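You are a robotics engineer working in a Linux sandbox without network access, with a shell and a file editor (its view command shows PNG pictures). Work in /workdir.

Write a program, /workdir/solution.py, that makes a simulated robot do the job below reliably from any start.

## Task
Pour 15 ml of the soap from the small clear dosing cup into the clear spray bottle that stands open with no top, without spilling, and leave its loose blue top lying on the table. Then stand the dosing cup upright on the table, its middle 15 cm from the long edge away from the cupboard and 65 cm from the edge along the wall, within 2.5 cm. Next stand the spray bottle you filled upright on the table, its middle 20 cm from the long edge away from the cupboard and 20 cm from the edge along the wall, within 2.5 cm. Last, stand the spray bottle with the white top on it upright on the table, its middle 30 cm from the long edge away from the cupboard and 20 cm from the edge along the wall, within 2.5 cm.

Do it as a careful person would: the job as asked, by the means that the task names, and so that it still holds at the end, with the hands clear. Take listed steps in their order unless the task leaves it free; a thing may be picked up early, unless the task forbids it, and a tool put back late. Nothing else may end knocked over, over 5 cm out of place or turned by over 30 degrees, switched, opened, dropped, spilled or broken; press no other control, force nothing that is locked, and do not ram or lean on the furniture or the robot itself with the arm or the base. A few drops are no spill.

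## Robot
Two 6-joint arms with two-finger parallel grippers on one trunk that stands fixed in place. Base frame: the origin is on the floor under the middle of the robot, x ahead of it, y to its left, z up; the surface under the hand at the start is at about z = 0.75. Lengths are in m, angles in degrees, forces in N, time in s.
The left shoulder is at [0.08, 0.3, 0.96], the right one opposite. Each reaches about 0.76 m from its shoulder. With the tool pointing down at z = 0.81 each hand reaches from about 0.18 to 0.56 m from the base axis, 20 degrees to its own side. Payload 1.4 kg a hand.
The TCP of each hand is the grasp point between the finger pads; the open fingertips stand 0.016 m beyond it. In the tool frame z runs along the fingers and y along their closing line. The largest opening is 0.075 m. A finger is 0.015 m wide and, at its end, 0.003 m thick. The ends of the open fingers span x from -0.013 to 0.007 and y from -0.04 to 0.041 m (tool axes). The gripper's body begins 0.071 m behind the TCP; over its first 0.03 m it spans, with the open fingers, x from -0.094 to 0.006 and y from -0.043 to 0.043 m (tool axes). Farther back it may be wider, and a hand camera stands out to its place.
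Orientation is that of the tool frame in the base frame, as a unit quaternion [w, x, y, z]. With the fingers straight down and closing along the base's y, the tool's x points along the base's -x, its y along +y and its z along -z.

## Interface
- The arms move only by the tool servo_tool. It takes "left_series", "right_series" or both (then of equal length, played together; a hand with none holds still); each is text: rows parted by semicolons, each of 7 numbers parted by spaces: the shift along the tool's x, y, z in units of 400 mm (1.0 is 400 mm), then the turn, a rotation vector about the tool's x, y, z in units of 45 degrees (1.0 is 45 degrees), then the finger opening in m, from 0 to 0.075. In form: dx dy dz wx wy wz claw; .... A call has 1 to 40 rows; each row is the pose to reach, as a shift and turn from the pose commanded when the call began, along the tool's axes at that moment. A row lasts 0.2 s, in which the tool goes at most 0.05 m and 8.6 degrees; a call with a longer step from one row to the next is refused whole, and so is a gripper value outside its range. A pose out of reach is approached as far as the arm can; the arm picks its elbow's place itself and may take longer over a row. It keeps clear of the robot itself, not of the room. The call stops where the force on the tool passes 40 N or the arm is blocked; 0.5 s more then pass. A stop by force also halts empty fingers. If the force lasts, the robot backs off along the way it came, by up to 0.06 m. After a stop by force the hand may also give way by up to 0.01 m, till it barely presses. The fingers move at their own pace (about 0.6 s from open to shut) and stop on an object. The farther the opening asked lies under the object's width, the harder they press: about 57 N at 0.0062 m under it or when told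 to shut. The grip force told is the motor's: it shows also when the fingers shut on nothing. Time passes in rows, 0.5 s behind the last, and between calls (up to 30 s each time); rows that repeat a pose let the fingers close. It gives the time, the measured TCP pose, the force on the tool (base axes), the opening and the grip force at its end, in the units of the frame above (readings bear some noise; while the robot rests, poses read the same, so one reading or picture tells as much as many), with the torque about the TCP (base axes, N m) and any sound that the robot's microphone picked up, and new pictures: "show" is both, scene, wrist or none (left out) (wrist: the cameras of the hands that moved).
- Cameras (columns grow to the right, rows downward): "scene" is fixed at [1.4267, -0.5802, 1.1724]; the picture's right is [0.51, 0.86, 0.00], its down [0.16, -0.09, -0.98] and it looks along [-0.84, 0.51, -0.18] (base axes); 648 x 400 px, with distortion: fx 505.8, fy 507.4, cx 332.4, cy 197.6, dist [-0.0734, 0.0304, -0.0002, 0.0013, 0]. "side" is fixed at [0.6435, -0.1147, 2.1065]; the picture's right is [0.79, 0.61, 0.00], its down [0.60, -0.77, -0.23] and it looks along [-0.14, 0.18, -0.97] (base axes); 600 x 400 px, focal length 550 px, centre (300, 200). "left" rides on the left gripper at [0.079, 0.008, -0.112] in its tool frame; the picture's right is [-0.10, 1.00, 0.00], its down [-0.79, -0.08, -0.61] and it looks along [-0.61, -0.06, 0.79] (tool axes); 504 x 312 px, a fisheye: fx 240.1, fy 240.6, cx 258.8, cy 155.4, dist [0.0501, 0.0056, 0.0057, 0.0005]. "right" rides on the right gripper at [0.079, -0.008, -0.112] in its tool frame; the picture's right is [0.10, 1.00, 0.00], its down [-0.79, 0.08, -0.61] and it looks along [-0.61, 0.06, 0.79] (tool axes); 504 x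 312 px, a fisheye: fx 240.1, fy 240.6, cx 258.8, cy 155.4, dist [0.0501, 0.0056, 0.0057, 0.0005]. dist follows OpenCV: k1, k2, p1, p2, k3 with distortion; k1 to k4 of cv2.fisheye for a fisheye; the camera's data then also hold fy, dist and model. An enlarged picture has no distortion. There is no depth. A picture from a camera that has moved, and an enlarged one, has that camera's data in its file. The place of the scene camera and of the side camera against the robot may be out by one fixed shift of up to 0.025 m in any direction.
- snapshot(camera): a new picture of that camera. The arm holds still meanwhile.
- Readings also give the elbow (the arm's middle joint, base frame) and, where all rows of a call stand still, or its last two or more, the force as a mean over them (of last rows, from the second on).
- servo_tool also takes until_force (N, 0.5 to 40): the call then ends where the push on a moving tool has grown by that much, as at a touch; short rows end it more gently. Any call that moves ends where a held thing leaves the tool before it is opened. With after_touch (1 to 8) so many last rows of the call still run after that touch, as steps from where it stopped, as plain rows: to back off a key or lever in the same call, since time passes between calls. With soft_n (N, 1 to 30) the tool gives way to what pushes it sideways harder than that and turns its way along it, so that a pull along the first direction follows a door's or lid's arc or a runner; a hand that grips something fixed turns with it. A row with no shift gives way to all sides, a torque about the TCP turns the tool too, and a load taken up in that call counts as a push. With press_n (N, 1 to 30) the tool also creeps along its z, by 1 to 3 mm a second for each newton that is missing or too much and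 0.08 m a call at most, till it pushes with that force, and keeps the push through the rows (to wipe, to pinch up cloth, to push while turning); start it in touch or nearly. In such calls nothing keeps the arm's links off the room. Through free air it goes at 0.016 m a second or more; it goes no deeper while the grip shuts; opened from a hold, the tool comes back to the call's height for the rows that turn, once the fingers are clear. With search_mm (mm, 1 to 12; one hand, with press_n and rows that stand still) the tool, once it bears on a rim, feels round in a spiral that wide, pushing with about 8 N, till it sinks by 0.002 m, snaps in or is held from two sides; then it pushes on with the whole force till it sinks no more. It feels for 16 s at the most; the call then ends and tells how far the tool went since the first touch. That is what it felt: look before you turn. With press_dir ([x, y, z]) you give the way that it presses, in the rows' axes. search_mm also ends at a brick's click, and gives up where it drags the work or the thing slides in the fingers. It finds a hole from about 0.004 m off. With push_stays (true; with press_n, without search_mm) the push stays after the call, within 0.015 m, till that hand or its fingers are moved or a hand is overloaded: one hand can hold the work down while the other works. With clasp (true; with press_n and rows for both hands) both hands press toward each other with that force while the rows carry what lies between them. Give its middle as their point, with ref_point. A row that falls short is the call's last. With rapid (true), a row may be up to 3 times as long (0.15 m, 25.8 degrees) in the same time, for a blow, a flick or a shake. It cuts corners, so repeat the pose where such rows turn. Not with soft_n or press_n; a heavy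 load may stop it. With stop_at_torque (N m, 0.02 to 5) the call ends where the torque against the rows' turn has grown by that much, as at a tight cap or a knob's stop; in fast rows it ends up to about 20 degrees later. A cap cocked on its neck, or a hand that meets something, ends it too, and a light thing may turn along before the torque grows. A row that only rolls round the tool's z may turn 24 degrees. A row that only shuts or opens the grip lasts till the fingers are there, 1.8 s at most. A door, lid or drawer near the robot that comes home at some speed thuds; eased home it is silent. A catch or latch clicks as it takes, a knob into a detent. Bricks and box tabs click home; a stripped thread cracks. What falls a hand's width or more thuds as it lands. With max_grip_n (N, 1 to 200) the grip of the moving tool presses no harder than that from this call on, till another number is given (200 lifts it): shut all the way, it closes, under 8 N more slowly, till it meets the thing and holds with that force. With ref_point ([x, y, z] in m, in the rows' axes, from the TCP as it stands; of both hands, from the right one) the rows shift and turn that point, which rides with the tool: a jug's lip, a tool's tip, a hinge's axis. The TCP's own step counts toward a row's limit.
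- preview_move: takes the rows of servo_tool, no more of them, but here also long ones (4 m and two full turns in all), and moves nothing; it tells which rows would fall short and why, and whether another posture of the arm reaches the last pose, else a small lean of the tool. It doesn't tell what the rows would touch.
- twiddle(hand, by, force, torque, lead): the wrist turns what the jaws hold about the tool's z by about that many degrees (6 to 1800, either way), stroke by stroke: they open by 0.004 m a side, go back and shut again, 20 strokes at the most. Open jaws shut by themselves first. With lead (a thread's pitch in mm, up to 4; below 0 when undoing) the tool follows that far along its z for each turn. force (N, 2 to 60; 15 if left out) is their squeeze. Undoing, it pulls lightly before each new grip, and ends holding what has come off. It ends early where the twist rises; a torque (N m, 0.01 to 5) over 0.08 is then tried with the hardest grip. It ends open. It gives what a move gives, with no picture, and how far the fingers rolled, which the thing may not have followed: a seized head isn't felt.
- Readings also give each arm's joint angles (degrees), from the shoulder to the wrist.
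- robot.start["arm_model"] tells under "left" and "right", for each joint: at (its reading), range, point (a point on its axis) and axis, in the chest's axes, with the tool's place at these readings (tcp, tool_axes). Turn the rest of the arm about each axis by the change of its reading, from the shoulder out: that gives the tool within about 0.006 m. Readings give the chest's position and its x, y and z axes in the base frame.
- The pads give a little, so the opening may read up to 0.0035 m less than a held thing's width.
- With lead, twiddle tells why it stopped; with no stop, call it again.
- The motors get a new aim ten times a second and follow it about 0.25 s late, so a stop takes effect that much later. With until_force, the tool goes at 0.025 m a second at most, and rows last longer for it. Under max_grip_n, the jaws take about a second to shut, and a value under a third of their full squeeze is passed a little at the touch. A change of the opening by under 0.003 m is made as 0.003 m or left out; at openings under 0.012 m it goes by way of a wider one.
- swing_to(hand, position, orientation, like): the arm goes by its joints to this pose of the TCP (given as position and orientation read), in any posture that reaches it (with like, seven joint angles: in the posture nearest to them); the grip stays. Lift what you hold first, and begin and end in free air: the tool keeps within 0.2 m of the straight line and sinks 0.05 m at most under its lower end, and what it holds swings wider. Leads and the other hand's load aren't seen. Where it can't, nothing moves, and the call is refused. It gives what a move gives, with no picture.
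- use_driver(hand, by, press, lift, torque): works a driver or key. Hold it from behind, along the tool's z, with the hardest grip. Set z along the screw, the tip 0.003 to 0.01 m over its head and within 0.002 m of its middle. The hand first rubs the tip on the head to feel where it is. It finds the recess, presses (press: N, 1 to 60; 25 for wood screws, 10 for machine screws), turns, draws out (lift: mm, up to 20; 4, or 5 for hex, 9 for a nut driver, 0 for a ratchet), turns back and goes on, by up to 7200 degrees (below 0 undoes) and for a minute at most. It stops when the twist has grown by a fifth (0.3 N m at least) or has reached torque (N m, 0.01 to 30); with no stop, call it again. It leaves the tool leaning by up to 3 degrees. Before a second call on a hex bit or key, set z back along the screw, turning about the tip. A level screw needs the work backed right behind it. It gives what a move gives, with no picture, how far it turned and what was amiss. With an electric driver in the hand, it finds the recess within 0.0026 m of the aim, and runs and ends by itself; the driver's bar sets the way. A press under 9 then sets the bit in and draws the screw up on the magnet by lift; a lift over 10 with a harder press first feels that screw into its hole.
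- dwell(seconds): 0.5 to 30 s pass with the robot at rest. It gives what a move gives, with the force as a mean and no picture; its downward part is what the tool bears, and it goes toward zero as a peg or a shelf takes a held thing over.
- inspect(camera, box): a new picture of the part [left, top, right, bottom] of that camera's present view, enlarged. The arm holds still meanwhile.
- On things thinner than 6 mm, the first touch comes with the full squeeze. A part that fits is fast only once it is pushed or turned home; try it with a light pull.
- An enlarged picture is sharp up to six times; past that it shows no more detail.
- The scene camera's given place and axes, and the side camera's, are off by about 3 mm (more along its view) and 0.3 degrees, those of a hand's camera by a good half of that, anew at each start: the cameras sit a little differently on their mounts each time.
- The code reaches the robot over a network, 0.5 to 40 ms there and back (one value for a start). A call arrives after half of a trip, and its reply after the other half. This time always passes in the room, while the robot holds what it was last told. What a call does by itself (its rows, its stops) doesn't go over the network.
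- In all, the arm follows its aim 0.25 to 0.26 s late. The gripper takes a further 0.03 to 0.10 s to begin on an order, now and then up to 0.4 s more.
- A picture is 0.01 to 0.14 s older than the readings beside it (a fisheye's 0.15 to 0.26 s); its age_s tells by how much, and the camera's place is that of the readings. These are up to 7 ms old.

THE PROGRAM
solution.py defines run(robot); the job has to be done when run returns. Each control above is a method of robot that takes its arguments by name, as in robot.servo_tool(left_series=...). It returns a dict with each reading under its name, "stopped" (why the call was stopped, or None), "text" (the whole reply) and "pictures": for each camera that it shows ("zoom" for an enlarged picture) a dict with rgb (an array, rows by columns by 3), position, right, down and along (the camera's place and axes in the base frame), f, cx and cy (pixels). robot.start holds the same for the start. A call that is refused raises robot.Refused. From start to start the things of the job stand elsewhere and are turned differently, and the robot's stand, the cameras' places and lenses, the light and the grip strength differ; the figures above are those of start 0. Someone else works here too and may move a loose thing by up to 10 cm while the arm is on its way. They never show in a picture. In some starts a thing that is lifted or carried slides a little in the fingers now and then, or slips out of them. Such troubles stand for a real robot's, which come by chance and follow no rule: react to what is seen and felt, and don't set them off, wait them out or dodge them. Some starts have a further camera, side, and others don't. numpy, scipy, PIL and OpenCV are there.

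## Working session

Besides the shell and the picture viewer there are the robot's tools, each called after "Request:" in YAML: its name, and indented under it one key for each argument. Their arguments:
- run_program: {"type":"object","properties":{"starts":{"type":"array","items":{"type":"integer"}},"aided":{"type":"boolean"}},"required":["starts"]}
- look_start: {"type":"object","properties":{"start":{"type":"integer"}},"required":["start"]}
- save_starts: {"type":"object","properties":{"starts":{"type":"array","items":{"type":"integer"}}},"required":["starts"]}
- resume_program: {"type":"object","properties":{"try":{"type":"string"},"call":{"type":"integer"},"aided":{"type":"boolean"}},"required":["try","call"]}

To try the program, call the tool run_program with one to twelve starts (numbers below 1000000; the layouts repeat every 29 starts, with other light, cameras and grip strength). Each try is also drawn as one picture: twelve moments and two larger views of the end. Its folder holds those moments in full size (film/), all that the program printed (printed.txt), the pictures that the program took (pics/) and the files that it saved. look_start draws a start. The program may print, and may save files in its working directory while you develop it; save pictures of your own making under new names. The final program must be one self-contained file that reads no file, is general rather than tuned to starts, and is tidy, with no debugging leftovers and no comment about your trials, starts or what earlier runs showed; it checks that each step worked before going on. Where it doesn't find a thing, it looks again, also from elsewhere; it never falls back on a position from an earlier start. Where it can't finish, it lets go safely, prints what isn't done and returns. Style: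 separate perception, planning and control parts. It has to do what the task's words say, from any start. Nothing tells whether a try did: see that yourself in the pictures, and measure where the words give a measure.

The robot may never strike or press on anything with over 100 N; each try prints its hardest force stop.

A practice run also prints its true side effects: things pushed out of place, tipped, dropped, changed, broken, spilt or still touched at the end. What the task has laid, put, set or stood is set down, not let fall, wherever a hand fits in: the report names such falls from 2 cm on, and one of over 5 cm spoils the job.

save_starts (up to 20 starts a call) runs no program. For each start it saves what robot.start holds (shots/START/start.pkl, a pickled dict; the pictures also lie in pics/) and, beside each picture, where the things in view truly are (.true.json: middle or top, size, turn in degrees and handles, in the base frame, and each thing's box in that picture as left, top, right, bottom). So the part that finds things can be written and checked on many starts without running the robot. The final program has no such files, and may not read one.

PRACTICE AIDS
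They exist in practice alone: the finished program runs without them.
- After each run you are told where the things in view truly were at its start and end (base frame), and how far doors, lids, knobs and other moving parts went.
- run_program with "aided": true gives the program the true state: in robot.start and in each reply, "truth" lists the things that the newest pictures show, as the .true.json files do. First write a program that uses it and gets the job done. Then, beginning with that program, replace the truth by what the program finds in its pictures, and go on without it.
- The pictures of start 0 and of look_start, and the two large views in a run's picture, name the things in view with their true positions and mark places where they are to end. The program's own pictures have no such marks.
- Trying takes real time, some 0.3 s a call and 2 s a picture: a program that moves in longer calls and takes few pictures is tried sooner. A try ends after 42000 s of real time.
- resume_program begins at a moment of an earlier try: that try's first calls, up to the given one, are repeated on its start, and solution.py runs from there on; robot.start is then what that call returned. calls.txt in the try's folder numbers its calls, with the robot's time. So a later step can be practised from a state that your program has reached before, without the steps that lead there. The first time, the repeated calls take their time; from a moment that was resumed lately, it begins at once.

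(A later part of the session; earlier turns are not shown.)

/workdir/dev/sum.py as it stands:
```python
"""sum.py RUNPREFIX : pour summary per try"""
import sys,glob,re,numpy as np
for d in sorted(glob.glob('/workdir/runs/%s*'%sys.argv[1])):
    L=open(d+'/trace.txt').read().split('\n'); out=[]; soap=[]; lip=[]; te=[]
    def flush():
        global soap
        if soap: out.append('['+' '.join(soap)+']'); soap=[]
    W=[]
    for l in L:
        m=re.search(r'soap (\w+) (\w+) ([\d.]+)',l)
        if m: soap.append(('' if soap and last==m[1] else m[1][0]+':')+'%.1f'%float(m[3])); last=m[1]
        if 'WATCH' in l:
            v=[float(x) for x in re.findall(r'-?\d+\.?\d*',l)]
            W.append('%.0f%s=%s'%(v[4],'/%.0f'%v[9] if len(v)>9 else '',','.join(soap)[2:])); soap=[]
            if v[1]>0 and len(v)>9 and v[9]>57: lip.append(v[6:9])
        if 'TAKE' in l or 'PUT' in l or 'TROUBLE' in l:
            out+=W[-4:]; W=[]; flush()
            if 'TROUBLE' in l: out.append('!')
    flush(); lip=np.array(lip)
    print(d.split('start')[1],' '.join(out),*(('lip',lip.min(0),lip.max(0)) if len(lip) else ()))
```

Request:
run_program:
  starts: [301,302,309,317,319,320,321,322,323,324,325,326]
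  aided: true

```text
start 301: the program ran to its end; ended at 199 s after 248 calls; force stops 0; side effects: none; picture: runs/027_start301/film.png
truly, at the start (base frame, m): dosing cup middle [0.605, -0.063, 0.774], turned -10.0 degrees; tall spray bottle middle [0.449, 0.071, 0.803], turned -1.0 degrees; table top top [0.75, -0.125, 0.75], turned 0.0 degrees; slim spray bottle middle [0.55, 0.17, 0.795], turned 0.0 degrees; white spray button middle [0.55, 0.17, 0.859], slid to -0.0 (shut 0.0, open 0.005); spray hood middle [0.55, 0.17, 0.856], turned 0.0 degrees; spray top middle [0.55, 0.17, 0.803], turned 0.0 degrees; jar lid middle [0.64, -0.3, 0.779], turned 0.0 degrees; travel jar middle [0.64, -0.3, 0.766], turned 0.0 degrees; bottle cap middle [0.65, -0.43, 0.831], turned -85.0 degrees; medium travel bottle middle [0.65, -0.43, 0.793], turned -85.0 degrees; spray top middle [0.7, 0.182, 0.762], turned 0.0 degrees; bottle cap middle [0.74, -0.435, 0.831], turned -95.0 degrees; blue spray button middle [0.7, 0.119, 0.762], slid to -0.0 (shut 0.0, open 0.005); medium travel bottle middle [0.74, -0.435, 0.793], turned -95.0 degrees; sponge middle [0.77, -0.3, 0.766]
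truly, at the end (base frame, m): dosing cup middle [0.434, -0.144, 0.774], turned -39.0 degrees; tall spray bottle middle [0.483, 0.3, 0.803], turned 31.0 degrees; table top top [0.75, -0.125, 0.75], turned 0.0 degrees; slim spray bottle middle [0.584, 0.303, 0.795], turned -9.0 degrees; white spray button middle [0.584, 0.303, 0.859], slid to -0.0 (shut 0.0, open 0.005); spray hood middle [0.584, 0.303, 0.856], turned -9.0 degrees; spray top middle [0.584, 0.303, 0.803], turned -9.0 degrees; jar lid middle [0.64, -0.3, 0.779], turned 0.0 degrees; travel jar middle [0.64, -0.3, 0.766], turned 0.0 degrees; bottle cap middle [0.65, -0.43, 0.831], turned -85.0 degrees; medium travel bottle middle [0.65, -0.43, 0.793], turned -85.0 degrees
truly, parts that move: white spray button slides from 0 (shut) to 5 (open) mm: -0 at the start, -0 to -0 on the way, -0 at the end; blue spray button slides from 0 (shut) to 5 (open) mm: -0 at the start, -0 to -0 on the way, -0 at the end; pump swivel turns from 0 (shut) to 360 (open) degrees: 0 at the start, 0 to 0 on the way, 0 at the end; soap pump slides from 0 (shut) to 11 (open) mm: -0 at the start, -0 to -0 on the way, -0 at the end
Done.
pictures 185 MB 445 real 1639 cpu 58 []

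start 302: the program ran to its end; ended at 193 s after 224 calls; force stops 0; side effects: none; picture: runs/027_start302/film.png
truly, at the start (base frame, m): dosing cup middle [0.619, -0.033, 0.774], turned 177.0 degrees; tall spray bottle middle [0.483, -0.034, 0.803], turned -42.0 degrees; table top top [0.75, -0.175, 0.75], turned 0.0 degrees; slim spray bottle middle [0.55, 0.12, 0.795], turned 0.0 degrees; white spray button middle [0.55, 0.12, 0.859], slid to -0.0 (shut 0.0, open 0.005); spray hood middle [0.55, 0.12, 0.856], turned 0.0 degrees; spray top middle [0.55, 0.12, 0.803], turned 0.0 degrees; jar lid middle [0.64, -0.35, 0.779], turned 0.0 degrees; travel jar middle [0.64, -0.35, 0.766], turned 0.0 degrees; bottle cap middle [0.65, -0.48, 0.831], turned -85.0 degrees; medium travel bottle middle [0.65, -0.48, 0.793], turned -85.0 degrees; spray top middle [0.7, 0.132, 0.762], turned 0.0 degrees; bottle cap middle [0.74, -0.485, 0.831], turned -95.0 degrees; sponge middle [0.77, -0.35, 0.766]; medium travel bottle middle [0.74, -0.485, 0.793], turned -95.0 degrees; blue spray button middle [0.7, 0.069, 0.762], slid to -0.0 (shut 0.0, open 0.005)
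truly, at the end (base frame, m): dosing cup middle [0.437, -0.198, 0.774], turned 161.0 degrees; tall spray bottle middle [0.488, 0.249, 0.803], turned -11.0 degrees; table top top [0.75, -0.175, 0.75], turned 0.0 degrees; slim spray bottle middle [0.586, 0.25, 0.795], turned 39.0 degrees; white spray button middle [0.586, 0.25, 0.859], slid to -0.0 (shut 0.0, open 0.005); spray hood middle [0.586, 0.25, 0.856], turned 39.0 degrees; spray top middle [0.586, 0.25, 0.803], turned 39.0 degrees; jar lid middle [0.64, -0.35, 0.779], turned 0.0 degrees; travel jar middle [0.64, -0.35, 0.766], turned 0.0 degrees; bottle cap middle [0.65, -0.48, 0.831], turned -85.0 degrees; medium travel bottle middle [0.65, -0.48, 0.793], turned -85.0 degrees; spray top middle [0.7, 0.132, 0.762], turned 0.0 degrees
truly, parts that move: white spray button slides from 0 (shut) to 5 (open) mm: -0 at the start, -0 to -0 on the way, -0 at the end; blue spray button slides from 0 (shut) to 5 (open) mm: -0 at the start, -0 to -0 on the way, -0 at the end; pump swivel turns from 0 (shut) to 360 (open) degrees: 0 at the start, 0 to 0 on the way, 0 at the end; soap pump slides from 0 (shut) to 11 (open) mm: -0 at the start, -0 to -0 on the way, -0 at the end
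Done.
pictures 162 MB 244 real 1614 cpu 54 []

start 309: the program ran to its end; ended at 194 s after 239 calls; force stops 0; side effects: none; picture: runs/027_start309/film.png
truly, at the start (base frame, m): dosing cup middle [0.539, -0.107, 0.774], turned -19.0 degrees; tall spray bottle middle [0.447, -0.042, 0.803], turned -23.0 degrees; table top top [0.8, -0.175, 0.75], turned 0.0 degrees; slim spray bottle middle [0.6, 0.12, 0.795], turned 0.0 degrees; white spray button middle [0.6, 0.12, 0.859], slid to -0.0 (shut 0.0, open 0.005); spray hood middle [0.6, 0.12, 0.856], turned 0.0 degrees; spray top middle [0.6, 0.12, 0.803], turned 0.0 degrees; jar lid middle [0.69, -0.35, 0.779], turned 0.0 degrees; travel jar middle [0.69, -0.35, 0.766], turned 0.0 degrees; bottle cap middle [0.7, -0.48, 0.831], turned -85.0 degrees; medium travel bottle middle [0.7, -0.48, 0.793], turned -85.0 degrees; spray top middle [0.75, 0.132, 0.762], turned 0.0 degrees; bottle cap middle [0.79, -0.485, 0.831], turned -95.0 degrees; blue spray button middle [0.75, 0.069, 0.762], slid to -0.0 (shut 0.0, open 0.005); sponge middle [0.82, -0.35, 0.766]; medium travel bottle middle [0.79, -0.485, 0.793], turned -95.0 degrees
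truly, at the end (base frame, m): dosing cup middle [0.488, -0.197, 0.774], turned -69.0 degrees; tall spray bottle middle [0.537, 0.25, 0.803], turned 8.0 degrees; table top top [0.8, -0.175, 0.75], turned 0.0 degrees; slim spray bottle middle [0.634, 0.249, 0.795], turned -8.0 degrees; white spray button middle [0.634, 0.249, 0.859], slid to -0.0 (shut 0.0, open 0.005); spray hood middle [0.634, 0.249, 0.856], turned -8.0 degrees; spray top middle [0.634, 0.249, 0.803], turned -8.0 degrees; jar lid middle [0.69, -0.35, 0.779], turned 0.0 degrees; travel jar middle [0.69, -0.35, 0.766], turned 0.0 degrees
truly, parts that move: white spray button slides from 0 (shut) to 5 (open) mm: -0 at the start, -0 to -0 on the way, -0 at the end; blue spray button slides from 0 (shut) to 5 (open) mm: -0 at the start, -0 to -0 on the way, -0 at the end; pump swivel turns from 0 (shut) to 360 (open) degrees: 0 at the start, 0 to 0 on the way, 0 at the end; soap pump slides from 0 (shut) to 11 (open) mm: -0 at the start, -0 to -0 on the way, -0 at the end
Done.
pictures 181 MB 288 real 1669 cpu 57 []

start 317: the program ran to its end; ended at 203 s after 238 calls; force stops 0; side effects: none; picture: runs/027_start317/film.png
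truly, at the start (base frame, m): dosing cup middle [0.641, -0.117, 0.774], turned 122.0 degrees; tall spray bottle middle [0.55, -0.022, 0.803], turned -16.0 degrees; table top top [0.75, -0.175, 0.75], turned 0.0 degrees; slim spray bottle middle [0.55, 0.12, 0.795], turned 0.0 degrees; white spray button middle [0.55, 0.12, 0.859], slid to -0.0 (shut 0.0, open 0.005); spray hood middle [0.55, 0.12, 0.856], turned 0.0 degrees; spray top middle [0.55, 0.12, 0.803], turned 0.0 degrees; jar lid middle [0.64, -0.35, 0.779], turned 0.0 degrees; travel jar middle [0.64, -0.35, 0.766], turned 0.0 degrees; bottle cap middle [0.65, -0.48, 0.831], turned -85.0 degrees; medium travel bottle middle [0.65, -0.48, 0.793], turned -85.0 degrees; spray top middle [0.7, 0.132, 0.762], turned 0.0 degrees; bottle cap middle [0.74, -0.485, 0.831], turned -95.0 degrees; sponge middle [0.77, -0.35, 0.766]; blue spray button middle [0.7, 0.069, 0.762], slid to -0.0 (shut 0.0, open 0.005); medium travel bottle middle [0.74, -0.485, 0.793], turned -95.0 degrees
truly, at the end (base frame, m): dosing cup middle [0.44, -0.196, 0.774], turned 147.0 degrees; tall spray bottle middle [0.488, 0.256, 0.803], turned -9.0 degrees; table top top [0.75, -0.175, 0.75], turned 0.0 degrees; slim spray bottle middle [0.587, 0.249, 0.795], turned -8.0 degrees; white spray button middle [0.587, 0.249, 0.859], slid to -0.0 (shut 0.0, open 0.005); spray hood middle [0.587, 0.249, 0.856], turned -8.0 degrees; spray top middle [0.587, 0.249, 0.803], turned -8.0 degrees; jar lid middle [0.64, -0.35, 0.779], turned 0.0 degrees; travel jar middle [0.64, -0.35, 0.766], turned 0.0 degrees; bottle cap middle [0.65, -0.48, 0.831], turned -85.0 degrees; medium travel bottle middle [0.65, -0.48, 0.793], turned -85.0 degrees
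truly, parts that move: white spray button slides from 0 (shut) to 5 (open) mm: -0 at the start, -0 to -0 on the way, -0 at the end; blue spray button slides from 0 (shut) to 5 (open) mm: -0 at the start, -0 to -0 on the way, -0 at the end; pump swivel turns from 0 (shut) to 360 (open) degrees: 0 at the start, 0 to 0 on the way, 0 at the end; soap pump slides from 0 (shut) to 11 (open) mm: -0 at the start, -0 to -0 on the way, -0 at the end
Done.
pictures 176 MB 260 real 1848 cpu 56 [' 154.2 SLIPPED']

start 319: the program ran to its end; ended at 241 s after 285 calls; force stops 0; side effects: none; picture: runs/027_start319/film.png
truly, at the start (base frame, m): dosing cup middle [0.666, -0.089, 0.774], turned 141.0 degrees; tall spray bottle middle [0.491, 0.129, 0.803], turned 5.0 degrees; table top top [0.75, -0.125, 0.75], turned 0.0 degrees; slim spray bottle middle [0.55, 0.17, 0.795], turned 0.0 degrees; white spray button middle [0.55, 0.17, 0.859], slid to -0.0 (shut 0.0, open 0.005); spray hood middle [0.55, 0.17, 0.856], turned 0.0 degrees; spray top middle [0.55, 0.17, 0.803], turned 0.0 degrees; jar lid middle [0.64, -0.3, 0.779], turned 0.0 degrees; travel jar middle [0.64, -0.3, 0.766], turned 0.0 degrees; bottle cap middle [0.65, -0.43, 0.831], turned -85.0 degrees; medium travel bottle middle [0.65, -0.43, 0.793], turned -85.0 degrees; spray top middle [0.7, 0.182, 0.762], turned 0.0 degrees; bottle cap middle [0.74, -0.435, 0.831], turned -95.0 degrees; blue spray button middle [0.7, 0.119, 0.762], slid to -0.0 (shut 0.0, open 0.005); medium travel bottle middle [0.74, -0.435, 0.793], turned -95.0 degrees; sponge middle [0.77, -0.3, 0.766]
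truly, at the end (base frame, m): dosing cup middle [0.439, -0.147, 0.774], turned 179.0 degrees; tall spray bottle middle [0.489, 0.3, 0.803], turned 28.0 degrees; table top top [0.75, -0.125, 0.75], turned 0.0 degrees; slim spray bottle middle [0.584, 0.301, 0.795], turned -8.0 degrees; white spray button middle [0.584, 0.301, 0.859], slid to -0.0 (shut 0.0, open 0.005); spray hood middle [0.584, 0.301, 0.856], turned -8.0 degrees; spray top middle [0.584, 0.301, 0.803], turned -8.0 degrees; jar lid middle [0.64, -0.3, 0.779], turned 0.0 degrees; travel jar middle [0.64, -0.3, 0.766], turned 0.0 degrees; bottle cap middle [0.65, -0.43, 0.831], turned -85.0 degrees; medium travel bottle middle [0.65, -0.43, 0.793], turned -85.0 degrees
truly, parts that move: white spray button slides from 0 (shut) to 5 (open) mm: -0 at the start, -0 to -0 on the way, -0 at the end; blue spray button slides from 0 (shut) to 5 (open) mm: -0 at the start, -0 to -0 on the way, -0 at the end; pump swivel turns from 0 (shut) to 360 (open) degrees: 0 at the start, 0 to 0 on the way, 0 at the end; soap pump slides from 0 (shut) to 11 (open) mm: -0 at the start, -0 to -0 on the way, -0 at the end
Done.
pictures 213 MB 361 real 1742 cpu 71 []

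start 320: the program ran to its end; ended at 210 s after 237 calls; force stops 0; side effects: none; picture: runs/027_start320/film.png
truly, at the start (base frame, m): dosing cup middle [0.554, -0.041, 0.774], turned -36.0 degrees; tall spray bottle middle [0.392, 0.096, 0.803], turned 92.0 degrees; table top top [0.75, -0.175, 0.75], turned 0.0 degrees; slim spray bottle middle [0.55, 0.12, 0.795], turned 0.0 degrees; white spray button middle [0.55, 0.12, 0.859], slid to -0.0 (shut 0.0, open 0.005); spray hood middle [0.55, 0.12, 0.856], turned 0.0 degrees; spray top middle [0.55, 0.12, 0.803], turned 0.0 degrees; jar lid middle [0.64, -0.35, 0.779], turned 0.0 degrees; travel jar middle [0.64, -0.35, 0.766], turned 0.0 degrees; bottle cap middle [0.65, -0.48, 0.831], turned -85.0 degrees; medium travel bottle middle [0.65, -0.48, 0.793], turned -85.0 degrees; spray top middle [0.7, 0.132, 0.762], turned 0.0 degrees; bottle cap middle [0.74, -0.485, 0.831], turned -95.0 degrees; sponge middle [0.77, -0.35, 0.766]; medium travel bottle middle [0.74, -0.485, 0.793], turned -95.0 degrees; blue spray button middle [0.7, 0.069, 0.762], slid to -0.0 (shut 0.0, open 0.005)
truly, at the end (base frame, m): dosing cup middle [0.438, -0.196, 0.774], turned -63.0 degrees; tall spray bottle middle [0.49, 0.251, 0.803], turned 100.0 degrees; table top top [0.75, -0.175, 0.75], turned 0.0 degrees; slim spray bottle middle [0.588, 0.249, 0.795], turned -8.0 degrees; white spray button middle [0.588, 0.249, 0.859], slid to -0.0 (shut 0.0, open 0.005); spray hood middle [0.588, 0.249, 0.856], turned -8.0 degrees; spray top middle [0.588, 0.249, 0.803], turned -8.0 degrees; jar lid middle [0.64, -0.35, 0.779], turned 0.0 degrees; travel jar middle [0.64, -0.35, 0.766], turned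 0.0 degrees; bottle cap middle [0.65, -0.48, 0.831], turned -85.0 degrees; medium travel bottle middle [0.65, -0.48, 0.793], turned -85.0 degrees
truly, parts that move: white spray button slides from 0 (shut) to 5 (open) mm: -0 at the start, -0 to -0 on the way, -0 at the end; blue spray button slides from 0 (shut) to 5 (open) mm: -0 at the start, -0 to -0 on the way, -0 at the end; pump swivel turns from 0 (shut) to 360 (open) degrees: 0 at the start, 0 to 0 on the way, 0 at the end; soap pump slides from 0 (shut) to 11 (open) mm: -0 at the start, -0 to -0 on the way, -0 at the end
Done.
pictures 177 MB 285 real 1661 cpu 59 []

start 321: the program ran to its end; ended at 197 s after 227 calls; force stops 0; side effects: none; picture: runs/027_start321/film.png
truly, at the start (base frame, m): dosing cup middle [0.593, -0.046, 0.774], turned 85.0 degrees; tall spray bottle middle [0.582, 0.026, 0.803], turned 96.0 degrees; table top top [0.8, -0.125, 0.75], turned 0.0 degrees; slim spray bottle middle [0.6, 0.17, 0.795], turned 0.0 degrees; white spray button middle [0.6, 0.17, 0.859], slid to -0.0 (shut 0.0, open 0.005); spray hood middle [0.6, 0.17, 0.856], turned 0.0 degrees; spray top middle [0.6, 0.17, 0.803], turned 0.0 degrees; jar lid middle [0.69, -0.3, 0.779], turned 0.0 degrees; travel jar middle [0.69, -0.3, 0.766], turned 0.0 degrees; bottle cap middle [0.7, -0.43, 0.831], turned -85.0 degrees; medium travel bottle middle [0.7, -0.43, 0.793], turned -85.0 degrees; spray top middle [0.75, 0.182, 0.762], turned 0.0 degrees; blue spray button middle [0.75, 0.119, 0.762], slid to -0.0 (shut 0.0, open 0.005); bottle cap middle [0.79, -0.435, 0.831], turned -95.0 degrees; medium travel bottle middle [0.79, -0.435, 0.793], turned -95.0 degrees; sponge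 middle [0.82, -0.3, 0.766]
truly, at the end (base frame, m): dosing cup middle [0.483, -0.14, 0.774], turned 29.0 degrees; tall spray bottle middle [0.536, 0.301, 0.803], turned 129.0 degrees; table top top [0.8, -0.125, 0.75], turned 0.0 degrees; slim spray bottle middle [0.633, 0.3, 0.795], turned 39.0 degrees; white spray button middle [0.633, 0.3, 0.859], slid to -0.0 (shut 0.0, open 0.005); spray top middle [0.633, 0.3, 0.803], turned 39.0 degrees; jar lid middle [0.69, -0.3, 0.779], turned 0.0 degrees; travel jar middle [0.69, -0.3, 0.766], turned 0.0 degrees; bottle cap middle [0.7, -0.43, 0.831], turned -85.0 degrees
truly, parts that move: white spray button slides from 0 (shut) to 5 (open) mm: -0 at the start, -0 to -0 on the way, -0 at the end; blue spray button slides from 0 (shut) to 5 (open) mm: -0 at the start, -0 to -0 on the way, -0 at the end; pump swivel turns from 0 (shut) to 360 (open) degrees: 0 at the start, 0 to 0 on the way, 0 at the end; soap pump slides from 0 (shut) to 11 (open) mm: -0 at the start, -0 to -0 on the way, -0 at the end
Done.
pictures 167 MB 388 real 1748 cpu 53 []

start 322: the program ran to its end; ended at 198 s after 224 calls; force stops 0; side effects: none; picture: runs/027_start322/film.png
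truly, at the start (base frame, m): dosing cup middle [0.575, -0.212, 0.774], turned -147.0 degrees; tall spray bottle middle [0.453, 0.02, 0.803], turned -23.0 degrees; table top top [0.7, -0.175, 0.75], turned 0.0 degrees; slim spray bottle middle [0.5, 0.12, 0.795], turned 0.0 degrees; white spray button middle [0.5, 0.12, 0.859], slid to -0.0 (shut 0.0, open 0.005); spray hood middle [0.5, 0.12, 0.856], turned 0.0 degrees; spray top middle [0.5, 0.12, 0.803], turned 0.0 degrees; jar lid middle [0.59, -0.35, 0.779], turned 0.0 degrees; travel jar middle [0.59, -0.35, 0.766], turned 0.0 degrees; bottle cap middle [0.6, -0.48, 0.831], turned -85.0 degrees; medium travel bottle middle [0.6, -0.48, 0.793], turned -85.0 degrees; spray top middle [0.65, 0.132, 0.762], turned 0.0 degrees; sponge middle [0.72, -0.35, 0.766]; bottle cap middle [0.69, -0.485, 0.831], turned -95.0 degrees; medium travel bottle middle [0.69, -0.485, 0.793], turned -95.0 degrees; blue spray button middle [0.65, 0.069, 0.762], slid to -0.0 (shut 0.0, open 0.005)
truly, at the end (base frame, m): dosing cup middle [0.389, -0.2, 0.774], turned -105.0 degrees; tall spray bottle middle [0.436, 0.251, 0.803], turned 6.0 degrees; table top top [0.7, -0.175, 0.75], turned 0.0 degrees; slim spray bottle middle [0.535, 0.244, 0.795], turned 47.0 degrees; white spray button middle [0.535, 0.244, 0.859], slid to -0.0 (shut 0.0, open 0.005); spray hood middle [0.535, 0.244, 0.856], turned 47.0 degrees; spray top middle [0.535, 0.244, 0.803], turned 47.0 degrees; jar lid middle [0.59, -0.35, 0.779], turned 0.0 degrees; travel jar middle [0.59, -0.35, 0.766], turned 0.0 degrees; bottle cap middle [0.6, -0.48, 0.831], turned -85.0 degrees; medium travel bottle middle [0.6, -0.48, 0.793], turned -85.0 degrees; spray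 top middle [0.65, 0.132, 0.762], turned 0.0 degrees; blue spray button middle [0.65, 0.069, 0.762], slid to -0.0 (shut 0.0, open 0.005); bottle cap middle [0.69, -0.485, 0.831], turned -95.0 degrees; sponge middle [0.72, -0.35, 0.766]
truly, parts that move: white spray button slides from 0 (shut) to 5 (open) mm: -0 at the start, -0 to -0 on the way, -0 at the end; blue spray button slides from 0 (shut) to 5 (open) mm: -0 at the start, -0 to -0 on the way, -0 at the end; pump swivel turns from 0 (shut) to 360 (open) degrees: 0 at the start, 0 to 0 on the way, 0 at the end; soap pump slides from 0 (shut) to 11 (open) mm: -0 at the start, -0 to -0 on the way, -0 at the end
Done.
pictures 165 MB 381 real 1733 cpu 57 []

start 323: the program ran to its end; ended at 200 s after 242 calls; force stops 0; side effects: none; picture: runs/027_start323/film.png
truly, at the start (base frame, m): dosing cup middle [0.576, -0.175, 0.774], turned 179.0 degrees; tall spray bottle middle [0.453, 0.04, 0.803], turned 60.0 degrees; table top top [0.8, -0.125, 0.75], turned 0.0 degrees; slim spray bottle middle [0.6, 0.17, 0.795], turned 0.0 degrees; white spray button middle [0.6, 0.17, 0.859], slid to -0.0 (shut 0.0, open 0.005); spray hood middle [0.6, 0.17, 0.856], turned 0.0 degrees; spray top middle [0.6, 0.17, 0.803], turned 0.0 degrees; jar lid middle [0.69, -0.3, 0.779], turned 0.0 degrees; travel jar middle [0.69, -0.3, 0.766], turned 0.0 degrees; bottle cap middle [0.7, -0.43, 0.831], turned -85.0 degrees; medium travel bottle middle [0.7, -0.43, 0.793], turned -85.0 degrees; spray top middle [0.75, 0.182, 0.762], turned 0.0 degrees; blue spray button middle [0.75, 0.119, 0.762], slid to -0.0 (shut 0.0, open 0.005); bottle cap middle [0.79, -0.435, 0.831], turned -95.0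 degrees; medium travel bottle middle [0.79, -0.435, 0.793], turned -95.0 degrees; sponge middle [0.82, -0.3, 0.766]
truly, at the end (base frame, m): dosing cup middle [0.485, -0.145, 0.774], turned -178.0 degrees; tall spray bottle middle [0.538, 0.302, 0.803], turned 92.0 degrees; table top top [0.8, -0.125, 0.75], turned 0.0 degrees; slim spray bottle middle [0.635, 0.297, 0.795], turned -9.0 degrees; white spray button middle [0.635, 0.297, 0.859], slid to -0.0 (shut 0.0, open 0.005); spray hood middle [0.635, 0.297, 0.856], turned -9.0 degrees; spray top middle [0.635, 0.297, 0.803], turned -9.0 degrees; jar lid middle [0.69, -0.3, 0.779], turned 0.0 degrees; travel jar middle [0.69, -0.3, 0.766], turned 0.0 degrees; bottle cap middle [0.7, -0.43, 0.831], turned -85.0 degrees
truly, parts that move: white spray button slides from 0 (shut) to 5 (open) mm: -0 at the start, -0 to -0 on the way, -0 at the end; blue spray button slides from 0 (shut) to 5 (open) mm: -0 at the start, -0 to -0 on the way, -0 at the end; pump swivel turns from 0 (shut) to 360 (open) degrees: 0 at the start, 0 to 0 on the way, 0 at the end; soap pump slides from 0 (shut) to 11 (open) mm: -0 at the start, -0 to -0 on the way, -0 at the end
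Done.
pictures 179 MB 373 real 1713 cpu 56 []

start 324: the program ran to its end; ended at 218 s after 243 calls; force stops 0; side effects: none; picture: runs/027_start324/film.png
truly, at the start (base frame, m): dosing cup middle [0.603, -0.117, 0.774], turned -65.0 degrees; tall spray bottle middle [0.568, 0.057, 0.803], turned -78.0 degrees; table top top [0.75, -0.175, 0.75], turned 0.0 degrees; slim spray bottle middle [0.55, 0.12, 0.795], turned 0.0 degrees; white spray button middle [0.55, 0.12, 0.859], slid to -0.0 (shut 0.0, open 0.005); spray hood middle [0.55, 0.12, 0.856], turned 0.0 degrees; spray top middle [0.55, 0.12, 0.803], turned 0.0 degrees; jar lid middle [0.64, -0.35, 0.779], turned 0.0 degrees; travel jar middle [0.64, -0.35, 0.766], turned 0.0 degrees; bottle cap middle [0.65, -0.48, 0.831], turned -85.0 degrees; medium travel bottle middle [0.65, -0.48, 0.793], turned -85.0 degrees; spray top middle [0.7, 0.132, 0.762], turned 0.0 degrees; bottle cap middle [0.74, -0.485, 0.831], turned -95.0 degrees; sponge middle [0.77, -0.35, 0.766]; blue spray button middle [0.7, 0.069, 0.762], slid to -0.0 (shut 0.0, open 0.005); medium travel bottle middle [0.74, -0.485, 0.793], turned -95.0 degrees
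truly, at the end (base frame, m): dosing cup middle [0.439, -0.194, 0.774], turned -78.0 degrees; tall spray bottle middle [0.486, 0.25, 0.803], turned -94.0 degrees; table top top [0.75, -0.175, 0.75], turned 0.0 degrees; slim spray bottle middle [0.59, 0.251, 0.795], turned 47.0 degrees; white spray button middle [0.59, 0.251, 0.859], slid to -0.0 (shut 0.0, open 0.005); spray hood middle [0.59, 0.251, 0.856], turned 47.0 degrees; spray top middle [0.59, 0.251, 0.803], turned 47.0 degrees; jar lid middle [0.64, -0.35, 0.779], turned 0.0 degrees; travel jar middle [0.64, -0.35, 0.766], turned 0.0 degrees; bottle cap middle [0.65, -0.48, 0.831], turned -85.0 degrees
truly, parts that move: white spray button slides from 0 (shut) to 5 (open) mm: -0 at the start, -0 to -0 on the way, -0 at the end; blue spray button slides from 0 (shut) to 5 (open) mm: -0 at the start, -0 to -0 on the way, -0 at the end; pump swivel turns from 0 (shut) to 360 (open) degrees: 0 at the start, 0 to 0 on the way, 0 at the end; soap pump slides from 0 (shut) to 11 (open) mm: -0 at the start, -0 to -0 on the way, -0 at the end
Done.
pictures 174 MB 462 real 1758 cpu 61 [' 202.9 SLIPPED']

start 325: the program ran to its end; ended at 199 s after 224 calls; force stops 0; side effects: none; picture: runs/027_start325/film.png
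truly, at the start (base frame, m): dosing cup middle [0.685, -0.054, 0.774], turned -163.0 degrees; tall spray bottle middle [0.551, 0.025, 0.803], turned 46.0 degrees; table top top [0.75, -0.125, 0.75], turned 0.0 degrees; slim spray bottle middle [0.55, 0.17, 0.795], turned 0.0 degrees; white spray button middle [0.55, 0.17, 0.859], slid to -0.0 (shut 0.0, open 0.005); spray hood middle [0.55, 0.17, 0.856], turned 0.0 degrees; spray top middle [0.55, 0.17, 0.803], turned 0.0 degrees; jar lid middle [0.64, -0.3, 0.779], turned 0.0 degrees; travel jar middle [0.64, -0.3, 0.766], turned 0.0 degrees; bottle cap middle [0.65, -0.43, 0.831], turned -85.0 degrees; medium travel bottle middle [0.65, -0.43, 0.793], turned -85.0 degrees; spray top middle [0.7, 0.182, 0.762], turned 0.0 degrees; bottle cap middle [0.74, -0.435, 0.831], turned -95.0 degrees; blue spray button middle [0.7, 0.119, 0.762], slid to -0.0 (shut 0.0, open 0.005); medium travel bottle middle [0.74, -0.435, 0.793], turned -95.0 degrees; sponge middle [0.77, -0.3, 0.766]
truly, at the end (base frame, m): dosing cup middle [0.435, -0.146, 0.774], turned 157.0 degrees; tall spray bottle middle [0.488, 0.295, 0.803], turned 61.0 degrees; table top top [0.75, -0.125, 0.75], turned 0.0 degrees; slim spray bottle middle [0.585, 0.295, 0.795], turned -10.0 degrees; white spray button middle [0.585, 0.295, 0.859], slid to -0.0 (shut 0.0, open 0.005); spray hood middle [0.585, 0.295, 0.856], turned -10.0 degrees; spray top middle [0.585, 0.295, 0.803], turned -10.0 degrees; jar lid middle [0.64, -0.3, 0.779], turned 0.0 degrees; travel jar middle [0.64, -0.3, 0.766], turned 0.0 degrees; bottle cap middle [0.65, -0.43, 0.831], turned -85.0 degrees; medium travel bottle middle [0.65, -0.43, 0.793], turned -85.0 degrees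; spray top middle [0.7, 0.182, 0.762], turned 0.0 degrees; blue spray button middle [0.7, 0.119, 0.762], slid to -0.0 (shut 0.0, open 0.005)
truly, parts that move: white spray button slides from 0 (shut) to 5 (open) mm: -0 at the start, -0 to -0 on the way, -0 at the end; blue spray button slides from 0 (shut) to 5 (open) mm: -0 at the start, -0 to -0 on the way, -0 at the end; pump swivel turns from 0 (shut) to 360 (open) degrees: 0 at the start, 0 to 0 on the way, 0 at the end; soap pump slides from 0 (shut) to 11 (open) mm: -0 at the start, -0 to -0 on the way, -0 at the end
Done.
pictures 163 MB 432 real 1771 cpu 54 [' 181.4 SLIPPED']

start 326: the program ran to its end; ended at 259 s after 299 calls; force stops 0; side effects: none; picture: runs/027_start326/film.png
truly, at the start (base frame, m): dosing cup middle [0.64, -0.181, 0.774], turned -25.0 degrees; tall spray bottle middle [0.432, 0.128, 0.803], turned 8.0 degrees; table top top [0.75, -0.175, 0.75], turned 0.0 degrees; slim spray bottle middle [0.55, 0.12, 0.795], turned 0.0 degrees; white spray button middle [0.55, 0.12, 0.859], slid to -0.0 (shut 0.0, open 0.005); spray hood middle [0.55, 0.12, 0.856], turned 0.0 degrees; spray top middle [0.55, 0.12, 0.803], turned 0.0 degrees; jar lid middle [0.64, -0.35, 0.779], turned 0.0 degrees; travel jar middle [0.64, -0.35, 0.766], turned 0.0 degrees; bottle cap middle [0.65, -0.48, 0.831], turned -85.0 degrees; medium travel bottle middle [0.65, -0.48, 0.793], turned -85.0 degrees; spray top middle [0.7, 0.132, 0.762], turned 0.0 degrees; bottle cap middle [0.74, -0.485, 0.831], turned -95.0 degrees; sponge middle [0.77, -0.35, 0.766]; blue spray button middle [0.7, 0.069, 0.762], slid to -0.0 (shut 0.0, open 0.005); medium travel bottle middle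 [0.74, -0.485, 0.793], turned -95.0 degrees
truly, at the end (base frame, m): dosing cup middle [0.446, -0.201, 0.774], turned -60.0 degrees; tall spray bottle middle [0.49, 0.252, 0.803], turned 63.0 degrees; table top top [0.75, -0.175, 0.75], turned 0.0 degrees; slim spray bottle middle [0.586, 0.253, 0.795], turned 38.0 degrees; white spray button middle [0.586, 0.253, 0.859], slid to -0.0 (shut 0.0, open 0.005); spray hood middle [0.586, 0.253, 0.856], turned 38.0 degrees; spray top middle [0.586, 0.253, 0.803], turned 38.0 degrees; jar lid middle [0.64, -0.35, 0.779], turned 0.0 degrees; travel jar middle [0.64, -0.35, 0.766], turned 0.0 degrees; bottle cap middle [0.65, -0.48, 0.831], turned -85.0 degrees; medium travel bottle middle [0.65, -0.48, 0.793], turned -85.0 degrees
truly, parts that move: white spray button slides from 0 (shut) to 5 (open) mm: -0 at the start, -0 to -0 on the way, -0 at the end; blue spray button slides from 0 (shut) to 5 (open) mm: -0 at the start, -0 to -0 on the way, -0 at the end; pump swivel turns from 0 (shut) to 360 (open) degrees: 0 at the start, 0 to 0 on the way, 0 at the end; soap pump slides from 0 (shut) to 11 (open) mm: -0 at the start, -0 to -0 on the way, -0 at the end
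Starting over: the dosing cup is not where it was.
Done.
pictures 227 MB 669 real 1715 cpu 92 []
```

```bash
cd /workdir
cp -r src dev/src_027; python3 dev/sum.py 027 | cut -c1-230; grep -B32 -m1 TROUBLE runs/027_start326/trace.txt | cut -c1-200
```

```text
301 [c:21.1 20.8] 75/75=8.1 75/75=6.2 78/78=12.8 78/78=10.9 [c:6.1 6.1 b:15.2 16.2 14.5] lip [ 4.3 -0.6 15. ] [ 6.1  2.  19.8]
302 [c:21.4 21.2] 69/68=2.9 72/71=5.8 75/74=7.8 77/77=11.2 [c:6.7 b:14.9 14.3] lip [ 4.8 -1.2 14.4] [ 6.4  0.8 18.1]
309 [c:21.4 21.6] 74/74=8.9 74/74=7.7 77/77=10.4 77/77=9.4 [c:6.3 6.6 b:14.8 14.5 15.0] lip [ 6.1 -2.2 15.9] [ 8.4  0.6 19.8]
317 [c:21.1 21.4] 75/75=8.7 75/75=8.0 78/78=12.4 78/78=6.3 [c:6.2 b:14.5 14.2] lip [ 4.1 -1.6 15.7] [ 6.3  0.5 22. ]
319 [c:21.1 21.1] 75/75=8.3 75/75=8.2 78/78=10.1 78/78=10.0 [c:5.3 5.0 b:15.6 15.9 15.5] lip [ 5.3 -0.1 13.4] [ 8.2  1.1 19.9]
320 [c:21.1 20.8] 75/75=9.3 75/75=8.1 78/78=12.7 78/78=11.7 [c:5.5 b:15.9 15.1 15.1] lip [ 4.1 -0.1 14.9] [ 6.6  2.2 18.3]
321 [c:21.4 21.4] 69/68=3.9 72/71=6.1 74/74=8.3 78/77=11.9 [c:5.3 5.0 b:15.8 16.8] lip [ 5.3 -3.6 11.2] [ 7.8  0.6 20.3]
322 [c:21.1 20.9] 69/68=2.7 72/71=5.0 75/74=7.5 78/77=11.2 [c:6.9 b:14.3 13.1] lip [ 4.5 -0.7 13.6] [ 6.4  0.6 19.9]
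323 [c:21.1 19.7] 76/77=12.2 76/77=11.7 79/80=13.8 79/80=13.1 [c:0.0 2.4 b:16.9 17.0 16.2] lip [ 6.1  0.3 12.5] [ 7.5  3.  20.3]
324 [c:21.2 21.2] 75/74=8.7 75/74=8.2 78/77=11.7 78/77=11.4 [c:4.6 4.5 b:14.9 15.3] lip [ 6.1 -0.9 15.2] [ 6.8  1.9 20. ]
325 [c:21.1] 69/68=3.4 72/71=5.8 75/74=8.2 78/77=9.8 [c:5.6 b:15.0] lip [ 4.9 -4.7 16.2] [ 7.6 -0.1 22.1]
326 [c:20.9 20.8] 72/73=7.3 72/73=6.2 72/73=8.4 72/73=6.5 [c:8.3 8.1 b:12.8 13.1 13.1] ! [c:8.1 8.1 b:12.7 14.3] lip [ 5.3 -2.2 15.1] [ 6.8  1.  19. ]
 124.4    #119 scene cup  1.00 vis 1.00 [-3.7  1.7 -3.3] [ 0.  -0.1  0. ] tilt 0.1
 124.4    #120 right cup  1.00 vis 1.00 [ -2.2 -10.4  -3.1] [0.5 1.1 0. ] tilt 1.3
 124.4    #121 left  cup  0.67 vis 1.00 [-1.9  0.5 -0.5] [-0.5 -0.1  0. ] tilt 0.5
 124.4       soap cup scene 8.26 ml
 124.4       soap cup right 8.14 ml
 124.4    #122 scene bot  0.77 vis 1.00 [ 3.2 -3.3  2.7] [ 0.1 -0.1  0. ] tilt 0.1
 124.4    #123 right bot  0.75 vis 1.00 [ 12.7 -12.8  -0.1] [0.7 1.2 0. ] tilt 1.4
 124.4    #124 left  bot  0.72 vis 1.00 [-0.5  0.5  0.1] [0.9 0.5 0. ] tilt 1.0
 124.4       soap bot scene 12.77 ml
 124.4       soap bot right 13.12 ml
 124.4       soap bot left 13.12 ml
 124.4  plan pour 0.02
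 124.4 TAKE cup
 137.5   move left 25 to [ 402. -139.  920.] miss [-1.8  1.2 -1.4] q [53. 40. 69. 35. 92.  6.] F [-3.  5. -1.] w 74.9
 137.5    #125 scene bot  0.79 vis 1.00 [ 2.9 -3.   2.5] [ 0.1 -0.1  0. ] tilt 0.1
 137.5    #126 scene slim 0.83 vis 1.00 [-0.2  0.1 -0.2] [ 0.  -0.1  0. ] tilt 0.1
 137.5    #127 scene cup  1.00 vis 1.00 [-3.6  1.6 -3.2] [-0.  -0.1  0. ] tilt 0.1
 137.5 update bot [445.6 124.7] vs truth [13.6 -3.3  0. ] tilt 0.0/0 slim [563.4 117.6] vs truth [13.4 -2.4  0. ] tilt 0.0/0 cup [ 462.1 -205.7] vs truth [16.1 -4.7  0. ] tilt 0.0/0 clutter 130
 137.5    #130 right cup  1.00 vis 1.00 [ -2.2 -10.4  -3.1] [0.5 1.2 0. ] tilt 1.3
 137.5   learn True [-0.4  3.7  0.6] shift [16. -6. -3.] twist [-0.9  0.6 -3.6]
 137.5    #131 right bot  0.76 vis 1.00 [-2.4 -2.6  1.4] [-0.  -0.1  0. ] tilt 0.1
 137.5   learn True [ 0.5  0.5 -0.2] shift [17. -5. -3.] twist [-0.8  0.7 -3.6]
 137.5    #132 right slim 0.75 vis 1.00 [ 0.6 -0.6  0.1] [-0.3  0.   0. ] tilt 0.3
 137.5   learn True [ 2.5 -0.8 -1.6] shift [20. -7. -4.] twist [-1.2  0.6 -3.6]
 137.5    #133 left  cup  0.72 vis 1.00 [-8.1 -2.6  6.3] [-1.4  0.7  0. ] tilt 1.5
 137.5   learn True [ 4.9  1.2 -4.3] shift [13. -7. -0.] twist [-1.6  0.5  2.2]
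 143.6   move left 11 to [ 429. -169.  823.] miss [-0.3  0.6 -0.9] q [53. 46. 88. -5. 92.  5.] F [-0.  0.  2.] w 74.9
 143.6    #134 left  cup  0.60 vis 1.00 [ 0.4 -2.3  0.9] [-1.  -0.3  0. ] tilt 1.0
 143.6   learn True [-0.1  1.5 -0.6] shift [14. -7. -0.] twist [-1.8  1.   2.4]
 145.9   move left 8 to [ 462. -206.  781.] miss [-0.3 -0.2  0.9] q [53. 61. 70. -2. 92.  5.] F [-5.  6.  1.] w 74.9
 145.9    #135 left  cup  0.50 vis 1.00 [ 0.8 -0.4  1.1] [-0.5  0.5  0. ] tilt 0.7
 145.9   learn False [0. 0. 0.] shift [14. -7. -0.] twist [-1.8  1.   2.4]
 145.9 TROUBLE the dosing cup is not where it was
```

```bash
cd /workdir && awk '/POUR spin/{f=1} f{print} /PUT/{if(f) exit}' runs/027_start326/trace.txt | grep -E 'move|POUR|plan|WATCH' | cut -c1-200; python3 - <<'E'
import pickle
S=pickle.load(open('/workdir/runs/027_start326/trace.pkl','rb'))
C=S['calls']; i=[i for i,c in enumerate(C) if c[0]=='dwell'][0]
for c in C[i-2:i]: print(c[2]['text'][:1200]); print()
E
```

```text
  54.9  POUR spin -45 heading 143
  54.9  plan pour 0.39
  54.9  plan carry the dosing cup 0.01
  63.1   move right 26 to [477. 101. 917.] miss [-0.9 -0.7 -1.3] q [ 36.  52.  51.  50.  46. -50.] F [-9. -7. -2.] w 44.9
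  66.9   move right 15 to [480.  98. 905.] miss [-1.3 -0.6 -2.5] q [ 48.  45.  64.  41.  86. -60.] F [ 0. -1. -1.] w 44.9
  66.9  WATCH lip [-16.6   9.8  40.5] tilt 39.1 ml 0.00 true [-16.    9.9  39.4] 39
  71.3   move right 4 to [480.  99. 895.] miss [-0.7 -1.5 -2.8] q [ 52.  44.  72.  30.  98. -60.] F [ 2.  0. -0.] w 44.9
  71.3  WATCH lip [-14.    1.7  27.8] tilt 49.7 ml 0.00 true [-13.3   2.   26.9] 50
  73.7   move right 5 to [463. 112. 889.] miss [-0.6  0.1 -1.1] q [ 56.  45.  72.  28. 105. -59.] F [2. 2. 1.] w 44.9
  73.7  WATCH lip [ 5.9  0.1 22.3] tilt 54.3 ml 0.00 true [ 6.1  0.3 21.2] 55
  76.5   move right 7 to [463. 112. 889.] miss [-1.  -0.6 -2.5] q [ 56.  45.  73.  28. 107. -60.] F [0. 1. 1.] w 44.9
  76.5  WATCH lip [ 6.8  1.3 19.5] tilt 56.9 ml 0.00 true [ 6.6  1.1 18.6] 57
  79.6   move right 8 to [463. 113. 889.] miss [-1.2 -0.8 -3.3] q [ 57.  45.  74.  26. 111. -61.] F [ 0. -1.  1.] w 44.9
  79.6  WATCH lip [ 6.5  1.4 17.7] tilt 60.2 ml 0.00 true [ 6.1  0.9 16.7] 61
  79.6  WATCH lip [ 6.5  1.4 17.7] tilt 60.2 ml 0.00 true [ 6.1  0.9 16.7] 61
  79.6  WATCH lip [ 6.4  1.4 18. ] tilt 60.1 ml 0.00 true [ 6.1  1.  16.8] 61
  82.5   move right 7 to [462. 114. 889.] miss [ 0.4 -0.5 -0. ] q [ 58.  46.  74.  25. 114. -62.] F [-3. -6.  0.] w 44.9
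  82.5  WATCH lip [ 5.4  0.1 19.9] tilt 63.3 ml 0.00 true [ 5.3 -0.5 19. ] 64
  82.5  WATCH lip [ 5.4  0.1 19.9] tilt 63.3 ml 0.00 true [ 5.3 -0.5 19. ] 64
  84.5   move right 7 to [462. 114. 889.] miss [ 0.9  1.  -0.3] q [ 59.  46.  74.  24. 117. -64.] F [-1. -2. -1.] w 44.9
  84.5  WATCH lip [ 5.9 -1.4 18.7] tilt 66.2 ml 0.32 true [ 5.9 -2.2 17.3] 67
  84.5  WATCH lip [ 5.9 -1.4 18.7] tilt 66.2 ml 2.71 true [ 5.9 -2.2 17.3] 67
  86.5   move right 7 to [461. 115. 890.] miss [-0.3  0.  -0.3] q [ 60.  47.  74.  23. 120. -65.] F [-0. -1.  1.] w 44.9
  86.5  WATCH lip [ 6.2  0.2 17.8] tilt 69.4 ml 3.76 true [ 6.8 -0.9 16.6] 70
  86.5  WATCH lip [ 6.2  0.2 17.8] tilt 69.4 ml 2.47 true [ 6.8 -0.9 16.6] 70
  88.3   move right 6 to [460. 115. 890.] miss [-0.2  0.1 -1.1] q [ 61.  48.  74.  22. 123. -66.] F [1. 0. 2.] w 44.9
  88.3  WATCH lip [ 6.3  0.1 16.2] tilt 72.1 ml 5.98 true [ 6.  -1.  15.1] 73
  88.3  WATCH lip [ 6.3  0.1 16.2] tilt 72.1 ml 6.10 true [ 6.  -1.  15.1] 73
  89.1   move right 7 to [460. 116. 891.] miss [ 0.3 -0.3 -1.4] q [ 61.  48.  74.  22. 122. -66.] F [ 0. -0.  2.] w 44.9
  89.1  WATCH lip [ 6.6  0.1 16.3] tilt 72.0 ml 7.27 true [ 6.7 -1.7 15.1] 73
  89.1  WATCH lip [ 6.6  0.1 16.3] tilt 72.0 ml 6.22 true [ 6.7 -1.7 15.1] 73
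  89.9   move right 13 to [459. 116. 891.] miss [ 1.2 -0.9 -1.7] q [ 61.  48.  74.  22. 122. -66.] F [ 0. -1.  1.] w 44.9
  89.9  WATCH lip [ 6.6  0.1 16.3] tilt 72.0 ml 8.44 true [ 6.7 -1.7 15.1] 73
  89.9  WATCH lip [ 6.6  0.1 16.3] tilt 72.0 ml 6.45 true [ 6.7 -1.7 15.1] 73
  92.7   move right 7 to [462. 114. 893.] miss [-1.9  1.5 -3.6] q [ 61.  48.  74.  22. 122. -66.] F [ 0. -1.  1.] w 44.9
 100.7   move right 25 to [460. 115. 916.] miss [ -3.7  -1.9 -16.4] q [ 40.  48.  62.  38.  53. -42.] F [-2. -2.  1.] w 44.6
time: 89.1
left_position: [0.3145, 0.2456, 0.9621]
left_orientation: [0.412, 0.235, 0.874, -0.107]
left_force: [1.0, -1.5, 1.5]
left_ft_torque: [0.03, 0.07, 0.06]
left_gripper_width: 0.0749
left_finger_force: 0.0
left_joint angles: [1.8, -36.9, 0.0, 144.9, 25.0, 68.9, -19.1]
left_elbow: [-0.078, 0.304, 1.1707]
right_position: [0.4383, 0.1219, 0.8933]
right_orientation: [-0.283, 0.777, -0.488, 0.279]
right_force: [0.4, -0.5, 2.1]
right_ft_torque: [0.04, 0.04, 0.02]
right_gripper_width: 0.0449
right_finger_force: 6.9
right_joint angles: [60.7, 47.6, 0.0, 74.3, 22.3, 122.5, -65.9]
right_elbow: [0.165, -0.113, 1.138]
right hand out of reach, approached as far as the arm can: row 1 (row 1: the arm would meet the other arm; short by 0.009 m and 1.0 degrees)
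right joints allow a turn about the tool's z of: [190.0, 0.0]
chest position: [-0.0, -0.0001, 0.9599]
chest axes: [[1.0, 0.0, 0.0], [0.0, 1.0, 0.0], [0.0, 0.0, 1.0]]

time: 89.9
left_position: [0.3145, 0.2456, 0.9621]
left_orientation: [0.412, 0.235, 0.874, -0.107]
left_force: [2.4, -0.6, 1.3]
left_ft_torque: [0.01, 0.07, 0.06]
left_gripper_width: 0.0749
left_finger_force: 0.1
left_joint angles: [1.8, -36.9, 0.0, 144.9, 25.0, 68.9, -19.1]
left_elbow: [-0.078, 0.304, 1.1707]
right_position: [0.4383, 0.1219, 0.8933]
right_orientation: [-0.283, 0.777, -0.488, 0.279]
right_force: [0.2, -1.3, 0.9]
right_ft_torque: [-0.02, 0.07, 0.03]
right_gripper_width: 0.0449
right_finger_force: 7.6
right_joint angles: [60.7, 47.6, 0.0, 74.3, 22.3, 122.5, -65.9]
right_elbow: [0.165, -0.113, 1.138]
right hand out of reach, approached as far as the arm can: row 1 (row 1: the arm would meet the other arm; short by 0.01 m and 1.0 degrees)
right joints allow a turn about the tool's z of: [190.0, 0.0]
chest position: [-0.0, -0.0001, 0.9599]
chest axes: [[1.0, 0.0, 0.0], [0.0, 1.0, 0.0], [0.0, 0.0, 1.0]]
```

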